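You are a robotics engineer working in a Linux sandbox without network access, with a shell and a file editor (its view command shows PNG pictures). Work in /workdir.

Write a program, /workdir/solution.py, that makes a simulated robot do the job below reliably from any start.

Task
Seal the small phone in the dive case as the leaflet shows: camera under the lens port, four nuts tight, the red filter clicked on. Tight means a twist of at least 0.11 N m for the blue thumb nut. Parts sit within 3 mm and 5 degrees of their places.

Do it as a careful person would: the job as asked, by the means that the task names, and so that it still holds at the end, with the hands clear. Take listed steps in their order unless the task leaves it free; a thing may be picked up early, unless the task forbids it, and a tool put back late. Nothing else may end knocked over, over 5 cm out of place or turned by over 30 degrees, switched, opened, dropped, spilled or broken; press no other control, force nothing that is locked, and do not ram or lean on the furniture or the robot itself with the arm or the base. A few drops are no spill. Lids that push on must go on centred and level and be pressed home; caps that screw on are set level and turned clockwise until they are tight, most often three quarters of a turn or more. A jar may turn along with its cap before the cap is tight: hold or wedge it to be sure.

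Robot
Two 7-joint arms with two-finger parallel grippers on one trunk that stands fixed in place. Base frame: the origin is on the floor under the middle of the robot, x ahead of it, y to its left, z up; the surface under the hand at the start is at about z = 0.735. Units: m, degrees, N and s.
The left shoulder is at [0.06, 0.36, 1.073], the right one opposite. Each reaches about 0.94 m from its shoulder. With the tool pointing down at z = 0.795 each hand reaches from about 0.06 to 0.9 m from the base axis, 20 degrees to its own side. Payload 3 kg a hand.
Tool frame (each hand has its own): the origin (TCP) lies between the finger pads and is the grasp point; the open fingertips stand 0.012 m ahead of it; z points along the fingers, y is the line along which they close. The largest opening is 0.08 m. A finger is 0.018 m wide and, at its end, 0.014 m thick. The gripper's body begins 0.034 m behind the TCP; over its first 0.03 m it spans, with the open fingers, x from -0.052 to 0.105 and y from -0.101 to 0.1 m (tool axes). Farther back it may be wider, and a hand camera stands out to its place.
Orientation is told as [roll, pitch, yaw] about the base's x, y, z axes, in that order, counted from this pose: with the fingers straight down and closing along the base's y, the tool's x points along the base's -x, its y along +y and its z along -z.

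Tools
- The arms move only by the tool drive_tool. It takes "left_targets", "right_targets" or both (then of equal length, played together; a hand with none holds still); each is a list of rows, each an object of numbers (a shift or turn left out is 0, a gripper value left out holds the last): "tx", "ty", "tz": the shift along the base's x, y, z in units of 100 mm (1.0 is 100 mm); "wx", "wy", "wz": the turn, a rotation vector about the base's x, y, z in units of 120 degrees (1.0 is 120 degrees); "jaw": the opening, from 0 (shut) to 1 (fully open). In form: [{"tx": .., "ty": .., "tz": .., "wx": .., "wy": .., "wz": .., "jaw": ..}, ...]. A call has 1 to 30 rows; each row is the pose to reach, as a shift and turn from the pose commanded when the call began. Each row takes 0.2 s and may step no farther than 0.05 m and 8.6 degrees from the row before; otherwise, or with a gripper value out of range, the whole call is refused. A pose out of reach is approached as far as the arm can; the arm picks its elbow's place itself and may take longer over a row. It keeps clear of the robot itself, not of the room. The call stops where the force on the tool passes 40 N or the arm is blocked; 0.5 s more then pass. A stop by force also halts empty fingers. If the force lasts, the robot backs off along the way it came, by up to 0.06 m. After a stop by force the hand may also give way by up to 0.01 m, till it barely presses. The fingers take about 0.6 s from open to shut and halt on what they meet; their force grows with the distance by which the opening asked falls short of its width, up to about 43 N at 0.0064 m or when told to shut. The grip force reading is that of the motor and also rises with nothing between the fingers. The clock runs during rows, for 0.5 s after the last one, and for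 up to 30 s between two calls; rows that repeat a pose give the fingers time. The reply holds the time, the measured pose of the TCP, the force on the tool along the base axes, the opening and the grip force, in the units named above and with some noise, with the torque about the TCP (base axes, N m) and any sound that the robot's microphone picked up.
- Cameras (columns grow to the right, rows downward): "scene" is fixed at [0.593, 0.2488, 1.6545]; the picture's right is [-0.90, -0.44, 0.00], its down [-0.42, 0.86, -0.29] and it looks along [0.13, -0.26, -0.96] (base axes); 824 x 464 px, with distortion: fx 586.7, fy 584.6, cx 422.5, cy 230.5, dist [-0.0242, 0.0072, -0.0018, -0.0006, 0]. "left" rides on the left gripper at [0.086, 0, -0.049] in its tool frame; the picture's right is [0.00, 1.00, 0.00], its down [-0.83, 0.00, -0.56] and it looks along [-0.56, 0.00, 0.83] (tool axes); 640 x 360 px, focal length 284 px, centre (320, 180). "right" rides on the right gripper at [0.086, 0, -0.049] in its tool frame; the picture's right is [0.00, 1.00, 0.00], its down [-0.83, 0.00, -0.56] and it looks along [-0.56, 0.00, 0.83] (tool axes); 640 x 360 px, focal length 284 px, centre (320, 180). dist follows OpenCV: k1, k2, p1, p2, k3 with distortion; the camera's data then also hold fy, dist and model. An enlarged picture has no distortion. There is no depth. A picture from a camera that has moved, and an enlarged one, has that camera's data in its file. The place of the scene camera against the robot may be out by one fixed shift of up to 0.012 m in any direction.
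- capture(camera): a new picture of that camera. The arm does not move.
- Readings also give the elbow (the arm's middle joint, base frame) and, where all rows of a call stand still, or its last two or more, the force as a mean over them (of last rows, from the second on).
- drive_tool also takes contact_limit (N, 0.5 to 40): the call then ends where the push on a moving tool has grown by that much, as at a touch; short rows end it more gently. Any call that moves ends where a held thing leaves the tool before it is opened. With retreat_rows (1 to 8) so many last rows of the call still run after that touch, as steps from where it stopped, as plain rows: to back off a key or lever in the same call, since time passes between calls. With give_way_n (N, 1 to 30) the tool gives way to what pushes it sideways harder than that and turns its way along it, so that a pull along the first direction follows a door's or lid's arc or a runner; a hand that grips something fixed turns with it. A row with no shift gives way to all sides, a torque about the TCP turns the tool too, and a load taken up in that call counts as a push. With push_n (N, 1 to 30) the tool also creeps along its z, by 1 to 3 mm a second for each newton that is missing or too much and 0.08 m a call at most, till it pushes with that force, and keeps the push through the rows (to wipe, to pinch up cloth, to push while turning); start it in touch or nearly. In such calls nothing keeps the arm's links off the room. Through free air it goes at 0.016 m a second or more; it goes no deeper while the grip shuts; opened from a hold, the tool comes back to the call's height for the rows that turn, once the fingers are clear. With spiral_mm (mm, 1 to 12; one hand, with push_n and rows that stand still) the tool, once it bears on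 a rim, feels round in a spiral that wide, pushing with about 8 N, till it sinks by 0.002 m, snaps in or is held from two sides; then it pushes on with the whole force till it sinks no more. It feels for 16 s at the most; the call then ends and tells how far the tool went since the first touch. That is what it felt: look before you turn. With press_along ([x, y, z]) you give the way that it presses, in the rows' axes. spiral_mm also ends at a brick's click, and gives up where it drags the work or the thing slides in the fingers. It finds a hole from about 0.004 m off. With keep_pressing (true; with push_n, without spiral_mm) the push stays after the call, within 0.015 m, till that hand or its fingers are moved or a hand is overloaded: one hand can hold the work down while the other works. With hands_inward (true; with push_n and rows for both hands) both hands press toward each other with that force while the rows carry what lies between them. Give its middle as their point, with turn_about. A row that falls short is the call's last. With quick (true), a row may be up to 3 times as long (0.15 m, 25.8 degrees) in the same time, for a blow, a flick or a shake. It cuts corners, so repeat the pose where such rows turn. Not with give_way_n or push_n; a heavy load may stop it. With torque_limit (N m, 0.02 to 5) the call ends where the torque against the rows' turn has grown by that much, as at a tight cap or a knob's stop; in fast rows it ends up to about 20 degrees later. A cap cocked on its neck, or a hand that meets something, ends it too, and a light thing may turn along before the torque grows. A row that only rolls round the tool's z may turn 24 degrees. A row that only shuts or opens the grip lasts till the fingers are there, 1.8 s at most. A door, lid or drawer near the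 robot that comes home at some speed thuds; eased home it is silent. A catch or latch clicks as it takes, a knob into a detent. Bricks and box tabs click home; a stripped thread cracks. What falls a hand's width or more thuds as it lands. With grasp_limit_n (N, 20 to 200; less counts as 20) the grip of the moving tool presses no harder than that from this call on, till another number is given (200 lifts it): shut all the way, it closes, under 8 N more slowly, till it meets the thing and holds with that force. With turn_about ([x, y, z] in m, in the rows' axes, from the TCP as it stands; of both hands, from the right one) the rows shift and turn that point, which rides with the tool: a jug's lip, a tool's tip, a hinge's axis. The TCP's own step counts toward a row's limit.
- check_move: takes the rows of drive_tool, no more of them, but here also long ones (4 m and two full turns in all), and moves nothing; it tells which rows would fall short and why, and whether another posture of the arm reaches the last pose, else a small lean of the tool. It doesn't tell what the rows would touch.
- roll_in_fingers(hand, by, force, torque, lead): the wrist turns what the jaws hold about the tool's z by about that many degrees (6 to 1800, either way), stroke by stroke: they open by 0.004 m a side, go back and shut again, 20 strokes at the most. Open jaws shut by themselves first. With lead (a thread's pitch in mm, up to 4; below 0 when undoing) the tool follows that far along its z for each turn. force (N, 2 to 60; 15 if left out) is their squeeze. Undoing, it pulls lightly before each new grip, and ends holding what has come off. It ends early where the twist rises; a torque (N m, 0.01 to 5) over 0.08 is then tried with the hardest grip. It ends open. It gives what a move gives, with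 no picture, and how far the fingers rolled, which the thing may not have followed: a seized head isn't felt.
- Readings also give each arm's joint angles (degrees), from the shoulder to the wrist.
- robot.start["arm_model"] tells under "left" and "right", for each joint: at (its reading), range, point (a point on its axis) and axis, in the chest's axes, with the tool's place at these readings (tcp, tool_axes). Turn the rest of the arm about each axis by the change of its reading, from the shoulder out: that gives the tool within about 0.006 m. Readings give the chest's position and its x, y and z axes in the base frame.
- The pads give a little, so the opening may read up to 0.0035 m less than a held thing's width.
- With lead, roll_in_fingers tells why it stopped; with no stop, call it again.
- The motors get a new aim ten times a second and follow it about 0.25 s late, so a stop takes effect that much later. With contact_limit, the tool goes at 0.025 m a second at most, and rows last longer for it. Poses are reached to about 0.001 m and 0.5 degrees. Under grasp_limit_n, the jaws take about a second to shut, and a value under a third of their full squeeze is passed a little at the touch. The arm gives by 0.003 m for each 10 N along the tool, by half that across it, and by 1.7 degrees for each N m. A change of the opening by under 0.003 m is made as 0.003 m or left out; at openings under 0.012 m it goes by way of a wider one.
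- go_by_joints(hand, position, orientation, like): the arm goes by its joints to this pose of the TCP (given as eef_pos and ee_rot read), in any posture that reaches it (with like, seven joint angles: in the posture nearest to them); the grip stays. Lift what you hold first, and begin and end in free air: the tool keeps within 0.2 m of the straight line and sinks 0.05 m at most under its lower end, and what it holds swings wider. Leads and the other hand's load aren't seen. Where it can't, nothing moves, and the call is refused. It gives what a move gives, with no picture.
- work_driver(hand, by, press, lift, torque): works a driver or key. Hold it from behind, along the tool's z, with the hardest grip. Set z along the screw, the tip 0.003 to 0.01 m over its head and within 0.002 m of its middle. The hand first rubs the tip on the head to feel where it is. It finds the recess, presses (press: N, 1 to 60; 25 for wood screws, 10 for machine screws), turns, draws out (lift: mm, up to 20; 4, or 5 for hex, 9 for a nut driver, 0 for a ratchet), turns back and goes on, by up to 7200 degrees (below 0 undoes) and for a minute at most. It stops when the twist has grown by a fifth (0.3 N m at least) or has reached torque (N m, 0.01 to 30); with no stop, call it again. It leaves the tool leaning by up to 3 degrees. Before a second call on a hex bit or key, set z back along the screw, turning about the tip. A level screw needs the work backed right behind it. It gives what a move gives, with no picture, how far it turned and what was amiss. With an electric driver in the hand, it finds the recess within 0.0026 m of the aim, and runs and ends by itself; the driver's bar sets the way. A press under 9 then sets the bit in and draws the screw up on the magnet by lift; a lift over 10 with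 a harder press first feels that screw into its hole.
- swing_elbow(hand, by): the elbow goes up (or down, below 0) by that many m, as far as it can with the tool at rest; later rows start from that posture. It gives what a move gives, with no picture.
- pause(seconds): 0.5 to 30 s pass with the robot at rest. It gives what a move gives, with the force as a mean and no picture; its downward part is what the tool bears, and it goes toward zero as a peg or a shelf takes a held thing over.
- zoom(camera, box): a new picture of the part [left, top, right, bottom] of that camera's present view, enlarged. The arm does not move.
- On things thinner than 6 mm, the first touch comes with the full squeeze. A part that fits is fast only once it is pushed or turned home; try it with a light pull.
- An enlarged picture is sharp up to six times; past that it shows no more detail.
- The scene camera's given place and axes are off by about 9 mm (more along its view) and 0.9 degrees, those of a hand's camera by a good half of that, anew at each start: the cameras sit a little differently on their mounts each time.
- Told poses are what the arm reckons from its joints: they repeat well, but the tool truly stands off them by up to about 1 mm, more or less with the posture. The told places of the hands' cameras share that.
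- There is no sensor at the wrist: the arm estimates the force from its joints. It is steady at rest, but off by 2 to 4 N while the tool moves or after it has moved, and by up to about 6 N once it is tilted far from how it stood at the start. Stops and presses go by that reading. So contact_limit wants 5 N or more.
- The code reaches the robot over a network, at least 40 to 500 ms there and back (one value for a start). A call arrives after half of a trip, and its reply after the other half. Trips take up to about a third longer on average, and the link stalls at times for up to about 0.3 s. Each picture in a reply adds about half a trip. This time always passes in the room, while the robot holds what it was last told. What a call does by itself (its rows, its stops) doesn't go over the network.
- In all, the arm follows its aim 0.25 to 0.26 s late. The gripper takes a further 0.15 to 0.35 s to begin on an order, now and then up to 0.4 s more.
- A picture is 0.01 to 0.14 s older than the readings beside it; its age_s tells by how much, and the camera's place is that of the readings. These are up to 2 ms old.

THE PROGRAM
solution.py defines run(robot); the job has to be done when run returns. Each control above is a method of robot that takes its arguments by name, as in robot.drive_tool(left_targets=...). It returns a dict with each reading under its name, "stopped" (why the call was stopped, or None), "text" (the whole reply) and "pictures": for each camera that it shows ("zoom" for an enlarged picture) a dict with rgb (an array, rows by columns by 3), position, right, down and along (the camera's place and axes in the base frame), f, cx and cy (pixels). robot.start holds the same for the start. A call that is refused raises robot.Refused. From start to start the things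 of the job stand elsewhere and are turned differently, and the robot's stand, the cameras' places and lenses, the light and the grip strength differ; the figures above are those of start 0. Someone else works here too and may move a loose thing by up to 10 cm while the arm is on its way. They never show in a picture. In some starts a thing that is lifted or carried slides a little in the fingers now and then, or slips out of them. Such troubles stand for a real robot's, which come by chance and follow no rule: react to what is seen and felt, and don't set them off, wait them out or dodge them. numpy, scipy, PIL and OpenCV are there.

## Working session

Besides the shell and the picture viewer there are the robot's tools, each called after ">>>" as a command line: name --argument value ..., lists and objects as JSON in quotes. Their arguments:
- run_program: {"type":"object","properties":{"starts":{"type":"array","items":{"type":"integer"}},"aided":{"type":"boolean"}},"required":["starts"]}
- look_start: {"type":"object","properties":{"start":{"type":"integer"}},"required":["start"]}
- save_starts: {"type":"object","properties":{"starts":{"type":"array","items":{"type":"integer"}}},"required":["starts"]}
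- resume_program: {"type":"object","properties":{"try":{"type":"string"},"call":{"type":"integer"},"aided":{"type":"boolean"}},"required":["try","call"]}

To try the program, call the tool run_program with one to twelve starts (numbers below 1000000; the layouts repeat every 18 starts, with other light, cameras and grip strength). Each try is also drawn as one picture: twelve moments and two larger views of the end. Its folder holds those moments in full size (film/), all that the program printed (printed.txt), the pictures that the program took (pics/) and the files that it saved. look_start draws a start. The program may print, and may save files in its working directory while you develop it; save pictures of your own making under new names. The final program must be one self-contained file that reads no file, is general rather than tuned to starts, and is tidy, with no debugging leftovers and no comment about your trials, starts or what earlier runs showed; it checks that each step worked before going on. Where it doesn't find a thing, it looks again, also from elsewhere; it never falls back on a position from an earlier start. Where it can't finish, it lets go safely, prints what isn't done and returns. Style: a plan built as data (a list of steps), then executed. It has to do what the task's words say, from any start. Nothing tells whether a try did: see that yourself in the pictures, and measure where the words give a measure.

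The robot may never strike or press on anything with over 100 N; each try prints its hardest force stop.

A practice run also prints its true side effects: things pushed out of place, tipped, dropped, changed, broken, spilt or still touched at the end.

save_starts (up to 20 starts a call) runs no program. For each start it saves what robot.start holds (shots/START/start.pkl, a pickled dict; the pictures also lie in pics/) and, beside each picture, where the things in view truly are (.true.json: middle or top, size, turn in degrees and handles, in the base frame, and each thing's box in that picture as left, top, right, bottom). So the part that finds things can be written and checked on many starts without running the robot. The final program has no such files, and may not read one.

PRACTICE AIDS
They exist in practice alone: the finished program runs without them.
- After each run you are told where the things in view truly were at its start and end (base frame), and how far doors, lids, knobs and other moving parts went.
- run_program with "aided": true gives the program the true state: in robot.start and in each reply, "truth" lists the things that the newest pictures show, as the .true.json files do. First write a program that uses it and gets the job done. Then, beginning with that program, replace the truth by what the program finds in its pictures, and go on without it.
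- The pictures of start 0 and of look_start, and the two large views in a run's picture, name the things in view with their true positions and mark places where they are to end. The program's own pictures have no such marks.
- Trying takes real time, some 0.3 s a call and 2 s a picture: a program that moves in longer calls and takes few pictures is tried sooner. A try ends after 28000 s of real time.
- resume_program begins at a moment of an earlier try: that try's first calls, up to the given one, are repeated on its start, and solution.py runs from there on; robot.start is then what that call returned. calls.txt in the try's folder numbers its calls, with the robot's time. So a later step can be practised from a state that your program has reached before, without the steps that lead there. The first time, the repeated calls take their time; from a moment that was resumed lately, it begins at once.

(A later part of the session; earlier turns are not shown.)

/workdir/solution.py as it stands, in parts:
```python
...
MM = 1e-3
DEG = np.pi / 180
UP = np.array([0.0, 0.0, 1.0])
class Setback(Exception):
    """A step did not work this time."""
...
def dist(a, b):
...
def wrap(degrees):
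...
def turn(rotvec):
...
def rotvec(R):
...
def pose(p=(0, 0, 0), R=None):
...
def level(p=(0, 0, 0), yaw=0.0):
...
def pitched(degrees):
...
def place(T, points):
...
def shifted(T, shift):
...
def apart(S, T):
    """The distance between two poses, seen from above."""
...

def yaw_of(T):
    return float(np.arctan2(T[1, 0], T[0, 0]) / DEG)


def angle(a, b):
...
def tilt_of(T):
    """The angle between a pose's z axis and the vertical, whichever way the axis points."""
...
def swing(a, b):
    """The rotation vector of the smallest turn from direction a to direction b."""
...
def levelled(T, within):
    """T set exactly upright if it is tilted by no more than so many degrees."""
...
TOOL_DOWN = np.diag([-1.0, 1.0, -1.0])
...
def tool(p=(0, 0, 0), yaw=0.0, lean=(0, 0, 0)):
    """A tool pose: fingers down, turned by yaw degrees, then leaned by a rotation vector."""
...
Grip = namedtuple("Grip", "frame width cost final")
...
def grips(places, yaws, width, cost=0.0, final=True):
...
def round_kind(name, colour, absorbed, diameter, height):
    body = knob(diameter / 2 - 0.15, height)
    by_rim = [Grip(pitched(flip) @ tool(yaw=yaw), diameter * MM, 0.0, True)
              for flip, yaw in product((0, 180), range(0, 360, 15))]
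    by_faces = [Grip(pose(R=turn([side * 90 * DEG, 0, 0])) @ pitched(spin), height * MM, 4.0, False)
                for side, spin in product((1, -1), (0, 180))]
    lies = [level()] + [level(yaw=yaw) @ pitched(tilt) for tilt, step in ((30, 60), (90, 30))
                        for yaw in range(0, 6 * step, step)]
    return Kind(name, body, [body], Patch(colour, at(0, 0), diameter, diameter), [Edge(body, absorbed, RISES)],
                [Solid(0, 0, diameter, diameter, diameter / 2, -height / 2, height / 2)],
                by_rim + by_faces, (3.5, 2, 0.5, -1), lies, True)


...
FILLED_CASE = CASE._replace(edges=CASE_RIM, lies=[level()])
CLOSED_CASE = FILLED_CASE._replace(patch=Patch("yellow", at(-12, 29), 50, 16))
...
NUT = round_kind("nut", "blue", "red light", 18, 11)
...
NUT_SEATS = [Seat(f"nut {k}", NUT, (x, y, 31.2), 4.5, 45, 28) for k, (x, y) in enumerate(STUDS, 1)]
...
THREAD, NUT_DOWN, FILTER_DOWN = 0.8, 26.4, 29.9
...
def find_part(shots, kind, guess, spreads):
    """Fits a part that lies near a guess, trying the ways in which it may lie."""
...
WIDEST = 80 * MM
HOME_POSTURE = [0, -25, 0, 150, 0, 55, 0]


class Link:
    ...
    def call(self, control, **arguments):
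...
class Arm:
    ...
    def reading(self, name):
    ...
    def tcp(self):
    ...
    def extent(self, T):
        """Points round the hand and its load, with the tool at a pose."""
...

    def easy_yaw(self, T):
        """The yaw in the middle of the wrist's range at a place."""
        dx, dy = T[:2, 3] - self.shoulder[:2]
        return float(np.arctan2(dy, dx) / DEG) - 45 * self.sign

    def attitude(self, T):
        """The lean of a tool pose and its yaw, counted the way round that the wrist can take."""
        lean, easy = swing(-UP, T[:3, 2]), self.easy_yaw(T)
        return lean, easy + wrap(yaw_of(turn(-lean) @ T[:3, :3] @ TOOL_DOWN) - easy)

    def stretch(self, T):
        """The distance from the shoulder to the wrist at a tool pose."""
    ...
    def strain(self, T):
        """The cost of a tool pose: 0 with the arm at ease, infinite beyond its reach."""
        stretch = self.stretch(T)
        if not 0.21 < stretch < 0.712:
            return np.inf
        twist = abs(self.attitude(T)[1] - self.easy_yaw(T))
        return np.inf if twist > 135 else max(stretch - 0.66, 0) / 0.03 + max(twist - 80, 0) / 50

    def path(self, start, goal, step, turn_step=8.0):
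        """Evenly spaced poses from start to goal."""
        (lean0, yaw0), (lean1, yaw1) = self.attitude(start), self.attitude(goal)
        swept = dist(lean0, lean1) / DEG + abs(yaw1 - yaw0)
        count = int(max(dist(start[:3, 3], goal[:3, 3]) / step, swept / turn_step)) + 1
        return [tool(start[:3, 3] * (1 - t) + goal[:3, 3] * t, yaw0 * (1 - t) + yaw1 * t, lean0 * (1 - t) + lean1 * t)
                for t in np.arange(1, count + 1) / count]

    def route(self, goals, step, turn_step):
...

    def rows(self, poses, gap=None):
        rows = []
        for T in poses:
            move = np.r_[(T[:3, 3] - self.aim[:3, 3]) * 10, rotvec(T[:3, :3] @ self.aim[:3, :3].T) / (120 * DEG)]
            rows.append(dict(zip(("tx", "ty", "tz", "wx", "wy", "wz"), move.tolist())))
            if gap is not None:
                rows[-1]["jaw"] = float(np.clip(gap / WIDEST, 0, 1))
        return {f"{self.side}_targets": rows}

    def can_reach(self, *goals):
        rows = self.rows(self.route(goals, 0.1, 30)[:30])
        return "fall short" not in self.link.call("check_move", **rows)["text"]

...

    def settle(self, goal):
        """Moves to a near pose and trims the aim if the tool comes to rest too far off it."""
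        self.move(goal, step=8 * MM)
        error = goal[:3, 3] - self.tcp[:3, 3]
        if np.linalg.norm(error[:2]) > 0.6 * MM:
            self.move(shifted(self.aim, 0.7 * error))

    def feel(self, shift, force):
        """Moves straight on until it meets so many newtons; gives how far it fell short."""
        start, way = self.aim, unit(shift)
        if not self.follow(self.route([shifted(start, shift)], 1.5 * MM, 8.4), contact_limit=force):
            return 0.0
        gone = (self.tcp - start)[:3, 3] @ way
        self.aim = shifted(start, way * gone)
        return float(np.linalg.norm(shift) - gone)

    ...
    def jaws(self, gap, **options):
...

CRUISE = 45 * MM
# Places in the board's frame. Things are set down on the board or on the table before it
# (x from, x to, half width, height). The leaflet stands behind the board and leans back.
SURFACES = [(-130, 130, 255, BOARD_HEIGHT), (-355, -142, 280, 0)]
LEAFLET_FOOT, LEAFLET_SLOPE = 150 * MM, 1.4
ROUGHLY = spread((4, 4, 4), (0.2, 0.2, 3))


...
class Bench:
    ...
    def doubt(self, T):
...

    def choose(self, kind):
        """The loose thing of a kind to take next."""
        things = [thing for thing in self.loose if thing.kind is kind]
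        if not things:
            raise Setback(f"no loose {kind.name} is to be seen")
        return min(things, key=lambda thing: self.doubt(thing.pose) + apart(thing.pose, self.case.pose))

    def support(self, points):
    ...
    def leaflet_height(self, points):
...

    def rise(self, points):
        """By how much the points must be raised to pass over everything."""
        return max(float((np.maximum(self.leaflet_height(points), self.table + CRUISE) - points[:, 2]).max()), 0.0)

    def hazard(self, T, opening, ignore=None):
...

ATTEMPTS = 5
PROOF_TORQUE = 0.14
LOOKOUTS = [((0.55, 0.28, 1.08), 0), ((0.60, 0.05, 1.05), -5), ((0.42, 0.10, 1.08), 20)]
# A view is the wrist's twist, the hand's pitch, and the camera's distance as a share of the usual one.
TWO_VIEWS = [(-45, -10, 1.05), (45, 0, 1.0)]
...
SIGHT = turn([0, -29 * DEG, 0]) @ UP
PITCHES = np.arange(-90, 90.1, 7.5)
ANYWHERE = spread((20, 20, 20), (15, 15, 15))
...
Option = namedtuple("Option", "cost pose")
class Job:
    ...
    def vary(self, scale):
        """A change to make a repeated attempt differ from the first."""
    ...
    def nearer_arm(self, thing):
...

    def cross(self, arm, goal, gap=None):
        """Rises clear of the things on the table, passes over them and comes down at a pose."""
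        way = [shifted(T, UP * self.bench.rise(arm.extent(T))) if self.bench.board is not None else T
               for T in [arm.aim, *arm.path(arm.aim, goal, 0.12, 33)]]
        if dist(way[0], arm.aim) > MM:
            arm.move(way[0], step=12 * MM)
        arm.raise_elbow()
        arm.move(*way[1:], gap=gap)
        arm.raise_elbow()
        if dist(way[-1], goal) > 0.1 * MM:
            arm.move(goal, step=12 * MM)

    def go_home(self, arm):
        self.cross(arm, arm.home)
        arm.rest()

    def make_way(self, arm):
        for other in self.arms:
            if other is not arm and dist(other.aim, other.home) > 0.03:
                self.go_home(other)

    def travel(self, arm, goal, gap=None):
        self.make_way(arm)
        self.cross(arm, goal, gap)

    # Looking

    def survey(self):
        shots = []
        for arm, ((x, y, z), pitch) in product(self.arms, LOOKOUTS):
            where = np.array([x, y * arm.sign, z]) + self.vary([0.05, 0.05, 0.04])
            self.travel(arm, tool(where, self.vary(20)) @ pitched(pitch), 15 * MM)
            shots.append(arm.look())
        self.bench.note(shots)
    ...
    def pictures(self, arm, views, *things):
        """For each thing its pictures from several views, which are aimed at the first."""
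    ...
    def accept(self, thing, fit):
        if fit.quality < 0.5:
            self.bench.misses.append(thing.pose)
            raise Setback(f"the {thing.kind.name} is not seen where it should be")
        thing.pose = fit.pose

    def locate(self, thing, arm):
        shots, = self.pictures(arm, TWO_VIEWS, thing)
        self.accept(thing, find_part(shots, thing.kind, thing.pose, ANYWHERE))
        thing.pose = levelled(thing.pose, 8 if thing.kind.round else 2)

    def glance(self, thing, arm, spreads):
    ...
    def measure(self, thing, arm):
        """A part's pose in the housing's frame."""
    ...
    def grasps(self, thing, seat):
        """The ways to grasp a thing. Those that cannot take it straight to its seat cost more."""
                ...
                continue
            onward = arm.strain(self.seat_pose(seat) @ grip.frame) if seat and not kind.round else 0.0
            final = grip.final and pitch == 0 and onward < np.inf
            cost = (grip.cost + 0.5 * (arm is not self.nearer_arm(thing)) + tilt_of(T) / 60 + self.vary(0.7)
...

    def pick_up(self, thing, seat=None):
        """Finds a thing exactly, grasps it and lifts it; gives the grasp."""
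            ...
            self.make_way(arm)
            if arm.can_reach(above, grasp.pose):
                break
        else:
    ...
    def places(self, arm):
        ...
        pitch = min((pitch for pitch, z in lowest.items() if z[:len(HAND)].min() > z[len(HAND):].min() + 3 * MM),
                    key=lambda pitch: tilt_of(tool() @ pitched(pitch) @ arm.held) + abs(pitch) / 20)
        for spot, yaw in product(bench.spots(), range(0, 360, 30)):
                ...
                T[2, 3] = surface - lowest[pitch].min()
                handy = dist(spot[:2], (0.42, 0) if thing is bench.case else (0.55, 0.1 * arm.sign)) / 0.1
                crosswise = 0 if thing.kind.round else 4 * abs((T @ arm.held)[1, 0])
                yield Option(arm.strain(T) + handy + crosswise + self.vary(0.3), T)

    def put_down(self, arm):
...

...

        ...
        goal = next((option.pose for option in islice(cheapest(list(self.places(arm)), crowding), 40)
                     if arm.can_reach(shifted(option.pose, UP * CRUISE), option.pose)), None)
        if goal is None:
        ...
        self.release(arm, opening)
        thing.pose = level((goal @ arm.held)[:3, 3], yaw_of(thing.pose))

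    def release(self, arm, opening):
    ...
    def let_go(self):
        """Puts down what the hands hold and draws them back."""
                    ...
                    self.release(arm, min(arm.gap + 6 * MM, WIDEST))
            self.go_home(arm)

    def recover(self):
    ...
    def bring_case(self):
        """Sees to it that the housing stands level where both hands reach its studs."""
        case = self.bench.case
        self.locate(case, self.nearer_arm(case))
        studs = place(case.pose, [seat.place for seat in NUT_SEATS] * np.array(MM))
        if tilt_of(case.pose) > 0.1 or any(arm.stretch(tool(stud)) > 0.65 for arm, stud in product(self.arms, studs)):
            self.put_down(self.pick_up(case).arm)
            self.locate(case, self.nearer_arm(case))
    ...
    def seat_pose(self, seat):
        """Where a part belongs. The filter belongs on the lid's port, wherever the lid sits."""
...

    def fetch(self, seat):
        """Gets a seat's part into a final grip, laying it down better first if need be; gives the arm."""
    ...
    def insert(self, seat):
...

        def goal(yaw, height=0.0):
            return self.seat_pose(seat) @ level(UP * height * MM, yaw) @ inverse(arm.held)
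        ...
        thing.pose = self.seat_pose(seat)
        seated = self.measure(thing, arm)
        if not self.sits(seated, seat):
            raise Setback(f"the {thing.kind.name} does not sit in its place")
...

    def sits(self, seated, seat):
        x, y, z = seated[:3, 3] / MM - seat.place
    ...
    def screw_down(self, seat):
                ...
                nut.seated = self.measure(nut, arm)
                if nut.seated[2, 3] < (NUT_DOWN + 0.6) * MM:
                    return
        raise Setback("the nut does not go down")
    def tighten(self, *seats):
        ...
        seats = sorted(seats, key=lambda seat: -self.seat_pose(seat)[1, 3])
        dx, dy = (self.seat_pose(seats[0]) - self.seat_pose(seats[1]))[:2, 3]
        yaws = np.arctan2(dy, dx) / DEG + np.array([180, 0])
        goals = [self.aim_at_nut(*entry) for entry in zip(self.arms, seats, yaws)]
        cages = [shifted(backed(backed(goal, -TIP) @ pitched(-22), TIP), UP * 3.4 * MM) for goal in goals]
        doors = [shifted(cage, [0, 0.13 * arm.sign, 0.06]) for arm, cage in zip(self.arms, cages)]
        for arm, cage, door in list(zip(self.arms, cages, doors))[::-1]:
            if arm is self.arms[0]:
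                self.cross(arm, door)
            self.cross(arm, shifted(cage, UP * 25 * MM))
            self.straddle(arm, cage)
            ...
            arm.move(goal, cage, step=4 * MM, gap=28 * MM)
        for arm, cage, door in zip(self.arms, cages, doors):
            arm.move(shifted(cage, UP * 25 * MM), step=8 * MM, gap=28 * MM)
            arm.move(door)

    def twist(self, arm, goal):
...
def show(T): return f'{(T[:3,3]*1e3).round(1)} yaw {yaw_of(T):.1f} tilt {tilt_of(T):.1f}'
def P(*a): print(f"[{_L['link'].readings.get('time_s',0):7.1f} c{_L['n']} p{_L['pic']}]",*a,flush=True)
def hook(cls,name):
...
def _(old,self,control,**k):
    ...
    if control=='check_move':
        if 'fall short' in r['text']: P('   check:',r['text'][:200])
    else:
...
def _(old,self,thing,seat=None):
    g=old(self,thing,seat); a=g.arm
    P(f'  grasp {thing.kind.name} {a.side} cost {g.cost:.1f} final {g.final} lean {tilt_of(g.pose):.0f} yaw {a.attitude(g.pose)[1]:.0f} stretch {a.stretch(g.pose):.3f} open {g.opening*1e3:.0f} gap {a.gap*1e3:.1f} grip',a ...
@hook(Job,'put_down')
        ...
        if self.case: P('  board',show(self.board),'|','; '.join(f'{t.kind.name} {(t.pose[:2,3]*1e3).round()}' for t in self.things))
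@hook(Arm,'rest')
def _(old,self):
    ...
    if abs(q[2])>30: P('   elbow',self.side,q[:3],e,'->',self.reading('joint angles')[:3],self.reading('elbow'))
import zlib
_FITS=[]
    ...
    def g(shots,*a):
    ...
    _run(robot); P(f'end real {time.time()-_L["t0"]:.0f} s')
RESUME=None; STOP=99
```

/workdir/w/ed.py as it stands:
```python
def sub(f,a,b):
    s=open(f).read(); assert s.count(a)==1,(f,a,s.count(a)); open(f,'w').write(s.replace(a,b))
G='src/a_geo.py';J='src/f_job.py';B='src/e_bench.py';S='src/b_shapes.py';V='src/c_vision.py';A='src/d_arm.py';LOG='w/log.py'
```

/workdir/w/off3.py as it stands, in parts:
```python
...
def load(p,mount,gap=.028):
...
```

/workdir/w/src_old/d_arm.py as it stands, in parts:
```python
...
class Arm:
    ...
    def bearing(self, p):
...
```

```bash
cd /workdir; cp -r src w/src_v2; python - <<'E'
exec(open('w/ed.py').read())
# shapes
sub(S,'''    by_rim = [Grip(pitched(flip) @ tool(yaw=yaw), diameter * MM, 0.0, True)
              for flip, yaw in product((0, 180), range(0, 360, 15))]
''','''    by_rim = grips([(0, 0)], range(0, 360, 15), diameter)
''')
# arm
sub(A,'''HOME_POSTURE = [0, -25, 0, 150, 0, 55, 0]
''','')
sub(A,'''    def easy_yaw(self, T):
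        """The yaw in the middle of the wrist's range at a place."""
        dx, dy = T[:2, 3] - self.shoulder[:2]
        return float(np.arctan2(dy, dx) / DEG) - 45 * self.sign
''','''    def easy_yaw(self, T):
        """The yaw in the middle of the wrist's range at a place."""
        return bearing(T[:3, 3] - self.shoulder) - 45 * self.sign
''')
sub(G,'''def yaw_of(T):
    return float(np.arctan2(T[1, 0], T[0, 0]) / DEG)
''','''def bearing(v):
    return float(np.arctan2(v[1], v[0]) / DEG)


def yaw_of(T):
    return bearing(T[:, 0])
''')
s=open(A).read()
a=s.index('    def path(self'); b=s.index('    def rows(self')
s=s[:a]+'''    def route(self, goals, step):
        """Evenly spaced poses along straight lines through the goals."""
        poses = [self.aim]
        for goal in goals:
            start = poses[-1]
            shift, swept = (goal - start)[:3, 3], rotvec(goal[:3, :3] @ start[:3, :3].T)
            count = int(max(np.linalg.norm(shift) / step, np.linalg.norm(swept) / (8.4 * DEG))) + 1
            poses += [pose(start[:3, 3] + t * shift, turn(t * swept) @ start[:3, :3])
                      for t in np.arange(1, count + 1) / count]
        return poses[1:]

'''+s[b:]
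a=s.index('    def can_reach(self'); b=s.index('    def settle(self')
s=s[:a]+'''    def can_reach(self, goal):
        text = self.link.call("check_move", **self.rows([goal]))["text"]
        return "fall short" not in text or "another posture" in text

    def check_load(self):
        if self.load:
            self.load.pose = self.tcp @ self.held
            if self.gap < 5 * MM:
                thing, self.load = self.load, None
                raise Setback(f"the {thing.kind.name} slipped out of the fingers")

    def follow(self, poses, gap=None, **options):
        """Drives through the poses; gives why the arm stopped short, or None."""
        for k in range(0, len(poses), 20):
            part = poses[k:k + 20]
            reply = self.link.call("drive_tool", **self.rows(part, gap), **options)
            short = reply["stopped"] or ("out of reach" if "out of reach" in reply["text"] else None)
            self.aim = self.tcp if short or "push_n" in options else part[-1]
            self.check_load()
            if short:
                return short
        return None

    def move(self, *goals, step=12 * MM, gap=None):
        poses = self.route(goals, step)
        short = self.follow(poses + poses[-1:], gap)
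        if short:
            raise Setback(f"the {self.side} arm stopped: {short}")

    def glide(self, goal):
        """Goes to a pose by the joints, into the posture that has the elbow on top."""
        heading = bearing(goal[:3, 3] - self.shoulder)
        like = [-self.sign * heading, 20, 0, 115, 0, 45, self.sign * (self.yaw(goal) - heading)]
        orientation = Rotation.from_matrix(goal[:3, :3] @ TOOL_DOWN).as_euler("xyz", degrees=True)
        reply = self.link.call("go_by_joints", hand=self.side, position=goal[:3, 3].tolist(),
                               orientation=orientation.tolist(), like=like)
        self.aim = self.tcp if reply["stopped"] else goal
        self.check_load()
        if reply["stopped"]:
            raise Setback(f"the {self.side} arm stopped: {reply['stopped']}")

'''+s[b:]
open(A,'w').write(s)
sub(A,'''    def attitude(self, T):
        """The lean of a tool pose and its yaw, counted the way round that the wrist can take."""
        lean, easy = swing(-UP, T[:3, 2]), self.easy_yaw(T)
        return lean, easy + wrap(yaw_of(turn(-lean) @ T[:3, :3] @ TOOL_DOWN) - easy)
''','''    def yaw(self, T):
        """The yaw of a tool pose without its lean, counted the way round that the wrist can take."""
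        easy = self.easy_yaw(T)
        return easy + wrap(yaw_of(turn(swing(T[:3, 2], -UP)) @ T[:3, :3] @ TOOL_DOWN) - easy)
''')
sub(A,'abs(self.attitude(T)[1] - self.easy_yaw(T))','abs(self.yaw(T) - self.easy_yaw(T))')
sub(A,'self.route([shifted(start, shift)], 1.5 * MM, 8.4)','self.route([shifted(start, shift)], 1.5 * MM)')
# bench
sub(B,'CRUISE = 45 * MM\n','')
sub(B,'''    def rise(self, points):
        """By how much the points must be raised to pass over everything."""
        return max(float((np.maximum(self.leaflet_height(points), self.table + CRUISE) - points[:, 2]).max()), 0.0)
''','''    def rise(self, points, margin=0.0):
        """By how much the points must be raised to pass over everything with a margin."""
        tops = self.table + TALLEST
        if self.board is not None:
            tops = np.maximum(self.leaflet_height(points), tops)
        return max(float((tops + margin - points[:, 2]).max()), 0.0)
''')
sub(B,'LEAFLET_FOOT, LEAFLET_SLOPE = 150 * MM, 1.4\n','LEAFLET_FOOT, LEAFLET_SLOPE = 150 * MM, 1.4\nTALLEST = 45 * MM\n')
sub(B,'''    def choose(self, kind):
        """The loose thing of a kind to take next."""
        things = [thing for thing in self.loose if thing.kind is kind]
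        if not things:
            raise Setback(f"no loose {kind.name} is to be seen")
        return min(things, key=lambda thing: self.doubt(thing.pose) + apart(thing.pose, self.case.pose))
''','''    def choose(self, kind, T):
        """The loose thing of a kind to take next: the one nearest to a pose."""
        things = [thing for thing in self.loose if thing.kind is kind]
        if not things:
            raise Setback(f"no loose {kind.name} is to be seen")
        return min(things, key=lambda thing: 0.2 * self.doubt(thing.pose) + apart(thing.pose, T))
''')
# job
sub(J,'ATTEMPTS = 5','ATTEMPTS = 8')
sub(J,'LOOKOUTS = [((0.55, 0.28, 1.08), 0), ((0.60, 0.05, 1.05), -5), ((0.42, 0.10, 1.08), 20)]',
 'LOOKOUTS = [((0.55, 0.28, 1.08), 0), ((0.60, 0.05, 1.05), -5), ((0.42, 0.10, 1.08), 20), ((0.42, 0.20, 1.20), 8)]\n# The housing is best worked on crosswise before the robot, so that each hand has one end of it.\nWORKPLACE = level([0.46, 0, 0], -90)')
sub(J,'PITCHES = np.arange(-90, 90.1, 7.5)','PITCHES = np.arange(-180, 180, 7.5)')
s=open(J).read()
a=s.index('    def cross(self'); b=s.index('    # Looking')
s=s[:a]+'''    def cross(self, arm, goal, gap=None):
        """Rises clear of the things on the table, passes over them and comes down at a pose."""
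        start, end = (shifted(T, UP * self.bench.rise(arm.extent(T), (10 if arm.load else 25) * MM))
                      for T in (arm.aim, goal))
        if dist(start, arm.aim) > MM or gap is not None:
            arm.move(start)
        if gap is not None:
            arm.jaws(gap)
        arm.glide(end)
        if dist(end, goal) > 0:
            arm.move(goal)

    def make_way(self, arm):
        for other in self.arms:
            if other is not arm and dist(other.aim, other.home) > 0.03:
                self.cross(other, other.home)

    def travel(self, arm, goal, gap=None):
        self.make_way(arm)
        self.cross(arm, goal, gap)

'''+s[b:]
open(J,'w').write(s)
sub(J,'''        if dist(start, arm.aim) > MM or gap is not None:
            arm.move(start)
        if gap is not None:
''','''        if dist(start, arm.aim) > MM:
            arm.move(start)
        if gap is not None and abs(gap - arm.gap) > MM:
''')
sub(J,'fit.quality < 0.5:','fit.quality < 0.38:')
sub(J,'''        shots, = self.pictures(arm, TWO_VIEWS, thing)
        self.accept(thing, find_part(shots, thing.kind, thing.pose, ANYWHERE))
        thing.pose = levelled(thing.pose, 8 if thing.kind.round else 2)
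''','''        """Finds a thing exactly. A round one looks alike from both sides, and keeps its top where it was."""
        top = thing.pose[:3, 2]
        shots, = self.pictures(arm, TWO_VIEWS, thing)
        self.accept(thing, find_part(shots, thing.kind, thing.pose, ANYWHERE))
        thing.pose = levelled(thing.pose, 8 if thing.kind.round else 2)
        if thing.kind.round and thing.pose[:3, 2] @ top < 0:
            thing.pose = thing.pose @ pitched(180)
''')
sub(J,'''            onward = arm.strain(self.seat_pose(seat) @ grip.frame) if seat and not kind.round else 0.0
''','''            onward = 0.0 if seat is None else arm.strain(self.seat_pose(seat) @ grip.frame)
            if kind.round:
                onward = arm.strain(tool(self.seat_pose(seat)[:3, 3], arm.easy_yaw(self.seat_pose(seat))))
''')
sub(J,'if arm.can_reach(above, grasp.pose):','if arm.can_reach(above) and arm.can_reach(grasp.pose):')
sub(J,'''key=lambda pitch: tilt_of(tool() @ pitched(pitch) @ arm.held) + abs(pitch) / 20)''','''key=lambda pitch: angle((tool() @ pitched(pitch) @ arm.held)[:3, 2], UP) + abs(pitch) / 20)''')
sub(J,'''                handy = dist(spot[:2], (0.42, 0) if thing is bench.case else (0.55, 0.1 * arm.sign)) / 0.1
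                crosswise = 0 if thing.kind.round else 4 * abs((T @ arm.held)[1, 0])
                yield Option(arm.strain(T) + handy + crosswise + self.vary(0.3), T)
''','''                yield Option(arm.strain(T) + self.awkwardness(thing, T @ arm.held) + self.vary(0.3), T)

    def awkwardness(self, thing, T):
        """The cost of a thing's place. Phone and lid can be taken best if they lie lengthwise."""
        if thing is self.bench.case:
            return apart(T, WORKPLACE) / 0.1 + abs(wrap(yaw_of(T) - yaw_of(WORKPLACE))) / 15
        return dist(T[:2, 3], (0.56, 0)) / 0.1 + (0 if thing.kind.round else 4 * abs(T[1, 0]))
''')
sub(J,'''                     if arm.can_reach(shifted(option.pose, UP * CRUISE), option.pose)), None)''','''                     if arm.can_reach(option.pose)), None)''')
sub(J,'''        thing.pose = level((goal @ arm.held)[:3, 3], yaw_of(thing.pose))
''','''        thing.pose = goal @ arm.held
''')
sub(J,'            self.go_home(arm)\n','            self.cross(arm, arm.home)\n')
sub(J,'''        """Sees to it that the housing stands level where both hands reach its studs."""
        case = self.bench.case
        self.locate(case, self.nearer_arm(case))
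        studs = place(case.pose, [seat.place for seat in NUT_SEATS] * np.array(MM))
        if tilt_of(case.pose) > 0.1 or any(arm.stretch(tool(stud)) > 0.65 for arm, stud in product(self.arms, studs)):
''','''        """Finds the housing and, while it is empty, sees to it that it stands level at the workplace."""
        case = self.bench.case
        self.locate(case, self.nearer_arm(case))
        if not self.bench.assembled and (tilt_of(case.pose) > 0.1 or self.awkwardness(case, case.pose) > 1.5):
''')
s=open(J).read()
a=s.index('    def fetch(self'); b=s.index('        def goal(yaw, height')
s=s[:a]+'''    def fetch(self, thing, seat):
        """Gets a part into a final grip, laying it down better first if need be; gives the arm."""
        for _ in range(6):
            grasp = self.pick_up(thing, seat)
            if grasp.final:
                return grasp.arm
            self.put_down(grasp.arm)
        raise Setback(f"the {seat.kind.name} does not come to lie where it can be taken well")

    def set_in(self, thing, seat):
        """Carries a part to its seat and lowers it in; gives the arm that did so."""
        bench, arm = self.bench, self.fetch(thing, seat)

'''+s[b:]
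a=s.index('        seated = self.measure(thing, arm)\n        if not self.sits'); b=s.index('    def sits(self')
s=s[:a]+'''        return arm

    def insert(self, seat):
        """Sees to it that a part sits in its seat. A nut that slides over the thread is turned over."""
        bench = self.bench
        thing = bench.choose(seat.kind, self.seat_pose(seat))
        arm = self.nearer_arm(thing)
        for _ in range(4):
            if apart(thing.pose, self.seat_pose(seat)) < 35 * MM:
                seated = self.measure(thing, arm)
                if self.sits(seated, seat) and seat.kind is NUT and seated[2, 3] < (NUT_DOWN + 2) * MM:
                    thing.pose = level(thing.pose[:3, 3]) @ pitched(180)
                elif self.sits(seated, seat):
                    bench.loose.remove(thing)
                    thing.seated, bench.assembled[seat.name] = seated, thing
                    bench.case.kind = CLOSED_CASE if "lid" in bench.assembled else FILLED_CASE
                    return
            arm = self.set_in(thing, seat)
        raise Setback(f"the {thing.kind.name} does not sit in its place")

'''+s[b:]
open(J,'w').write(s)
sub(J,'''                if nut.seated[2, 3] < (NUT_DOWN + 0.6) * MM:
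''','''                if met and nut.seated[2, 3] < (NUT_DOWN + 0.8) * MM:
''')
sub(J,'''        dx, dy = (self.seat_pose(seats[0]) - self.seat_pose(seats[1]))[:2, 3]
        yaws = np.arctan2(dy, dx) / DEG + np.array([180, 0])
''','''        yaws = bearing((self.seat_pose(seats[0]) - self.seat_pose(seats[1]))[:, 3]) + np.array([180, 0])
''')
sub(J,'''        doors = [shifted(cage, [0, 0.13 * arm.sign, 0.06]) for arm, cage in zip(self.arms, cages)]
        for arm, cage, door in list(zip(self.arms, cages, doors))[::-1]:
            if arm is self.arms[0]:
                self.cross(arm, door)
''','''        for arm, cage in zip(self.arms[::-1], cages[::-1]):
''')
sub(J,'''        for arm, cage, door in zip(self.arms, cages, doors):
            arm.move(shifted(cage, UP * 25 * MM), step=8 * MM, gap=28 * MM)
            arm.move(door)
''','''        for arm in self.arms:
            arm.jaws(28 * MM)
        self.let_go()
''')
# log
s=open(LOG).read()
a=s.index("@hook(Arm,'rest')"); b=s.index('import zlib')
s=s[:a]+'''@hook(Arm,'glide')
def _(old,self,goal):
    t=self.link.readings['time_s']; r=time.time()
    try: old(self,goal)
    finally:
        q=self.reading('joint angles'); e=dist(self.tcp[:3,3],goal[:3,3])*1e3; dt=self.link.readings['time_s']-t
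        if VERBOSE or abs(q[2])>35 or e>1.5 or dt>10 or time.time()-r>15: P('   glide',self.side,show(goal),q,f'err {e:.1f} t {dt:.1f} real {time.time()-r:.1f}')
'''+s[b:]
s=s.replace('a.attitude(g.pose)[1]','a.yaw(g.pose)').replace('RESUME=None;','VERBOSE=False; RESUME=None;')
s=s.replace("if 'fall short' in r['text']: P('   check:',r['text'][:200])","if 'fall short' in r['text'] and (VERBOSE or 'another posture' not in r['text']): P('   check:',r['text'][:260])")
open(LOG,'w').write(s)
E
echo "VERBOSE=True" > w/verbose.py; python w/build.py stop=7 extra=w/verbose.py && python -m pyflakes solution.py 2>/dev/null | head
```

```text
(no output)
```

>>> resume_program --try "026_start7" --call 1

```text
start 7: the program ran to its end; ended at 326 s after 278 calls; force stops 0; side effects: none; picture: runs/027_start7/film.png
truly, at the start (base frame, m): dive housing middle [0.65, -0.011, 0.756], turned -93.0 degrees; small teal phone middle [0.681, 0.141, 0.745], turned 91.0 degrees; clear housing lid middle [0.686, -0.207, 0.75], turned 147.0 degrees; blue thumb nut middle [0.533, 0.072, 0.746], turned 127.0 degrees; blue thumb nut middle [0.512, 0.031, 0.746], turned 70.0 degrees; blue thumb nut middle [0.526, 0.232, 0.746], turned 157.0 degrees; blue thumb nut middle [0.784, 0.01, 0.744], turned -109.0 degrees; red lens filter middle [0.524, 0.163, 0.747], turned 35.0 degrees; dive case board middle [0.642, -0.01, 0.738], turned -93.0 degrees; dive case leaflet middle [0.941, -0.022, 0.868], turned -82.0 degrees
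truly, at the end (base frame, m): dive housing middle [0.545, 0.001, 0.764], turned -131.0 degrees; small teal phone middle [0.681, 0.141, 0.745], turned 91.0 degrees; clear housing lid middle [0.686, -0.207, 0.75], turned 147.0 degrees; blue thumb nut middle [0.526, 0.232, 0.746], turned 157.0 degrees; blue thumb nut middle [0.784, 0.01, 0.744], turned -110.0 degrees; red lens filter middle [0.524, 0.163, 0.747], turned 35.0 degrees
5 real 0.6
[  303.1 c258 p95]    glide left [ 413.   104.  1089.3] yaw 171.3 tilt 20.0 [ 47.3  -9.1 -14.1 123.7   6.   83.3  23.3] err 0.5 t 2.5 real 0.7
[  305.0 c260 p96]    glide left [ 418.9  234.1 1167.2] yaw -177.2 tilt 8.0 [ 16.7 -27.5   0.9 130.7   3.3  84.1  19.7] err 0.7 t 1.9 real 0.5
[  306.8 c262 p97]    glide left [ 420.  360. 1000.] yaw 180.0 tilt 0.0 [ -1.2 -27.8   1.3 157.8   0.6  50.   -0.3] err 0.4 t 1.8 real 0.5
[  309.4 c263 p97]    glide right [ 582.8 -327.9 1097.2] yaw 168.1 tilt 0.0 [  2.   -5.2   1.5 120.7   0.   64.6  15.3] err 0.3 t 2.6 real 0.7
[  310.6 c265 p98]    glide right [ 583.2  -99.6 1037.3] yaw -166.6 tilt 5.0 [ 13.8   6.   13.3 117.4  -3.5  52.4  15.6] err 0.5 t 1.2 real 0.4
[  313.4 c267 p99]    glide right [ 378.   -58.3 1074.4] yaw 179.8 tilt 20.0 [ 53.3 -10.  -14.4 127.3  10.3  78.   36.1] err 0.3 t 2.8 real 0.7
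[  315.1 c269 p100]    glide right [ 398.5 -156.5 1175.8] yaw -168.8 tilt 8.0 [ 28.2 -24.9   1.3 127.3   2.9  85.1  17.7] err 0.2 t 1.7 real 0.5
[  315.1 c270 p101]   board q 0.75
[  315.1 c270 p101]   board [642.2  -9.3 734.9] yaw -2.4 tilt 0.0 | housing [536.  -6.]; phone [681. 142.]; lid [ 700. -184.]; nut [527. 233.]; nut [783.  11.]; filter [525. 164.]
[  319.9 c272 p101]    glide right [561.3 -39.1 926.4] yaw -52.3 tilt 11.5 [  20.1   19.4   10.5  115.6   11.    47.3 -105.5] err 0.2 t 4.8 real 0.9
[  322.9 c275 p102]    glide right [526.1 -19.  922.9] yaw -125.6 tilt 2.4 [ 39.2  15.4  -3.3 122.5   2.3  40.  -19.9] err 0.7 t 3.0 real 0.7
[  322.9 c276 p103]   fit housing q 0.19 [536.6  -1.  767. ] yaw -44.1 tilt 8.8 | d [  1.    4.8 -23.2] 
Setback at 'bring the housing within reach of both hands': the housing is not seen where it should be
[  323.9 c277 p103]    glide left [ 420.  360. 1000.] yaw 180.0 tilt 0.0 [ -1.2 -27.9   1.3 157.9   0.6  50.   -0.1] err 0.2 t 1.0 real 0.2
[  326.0 c278 p103]    glide right [ 420. -360. 1000.] yaw 180.0 tilt 0.0 [ -0.9 -28.    0.8 158.    0.9  49.8  -0.5] err 0.6 t 2.1 real 0.5
Not done: bring the housing within reach of both hands; calibrate the cameras at the place of work; lay the phone in, camera at the port's end; put the lid on, port over the camera; set nut 1 on its stud; screw nut 1 down; set nut 2 on its stud; screw nut 2 down; set nut 3 on its stud; screw nut 3 down; set nut 4 on its stud; screw nut 4 down; tighten nuts 1 and 2; tighten nuts 3 and 4; set the filter on the port; click the filter on; draw the hands back
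[  326.0 c278 p103] end real 165 s
```

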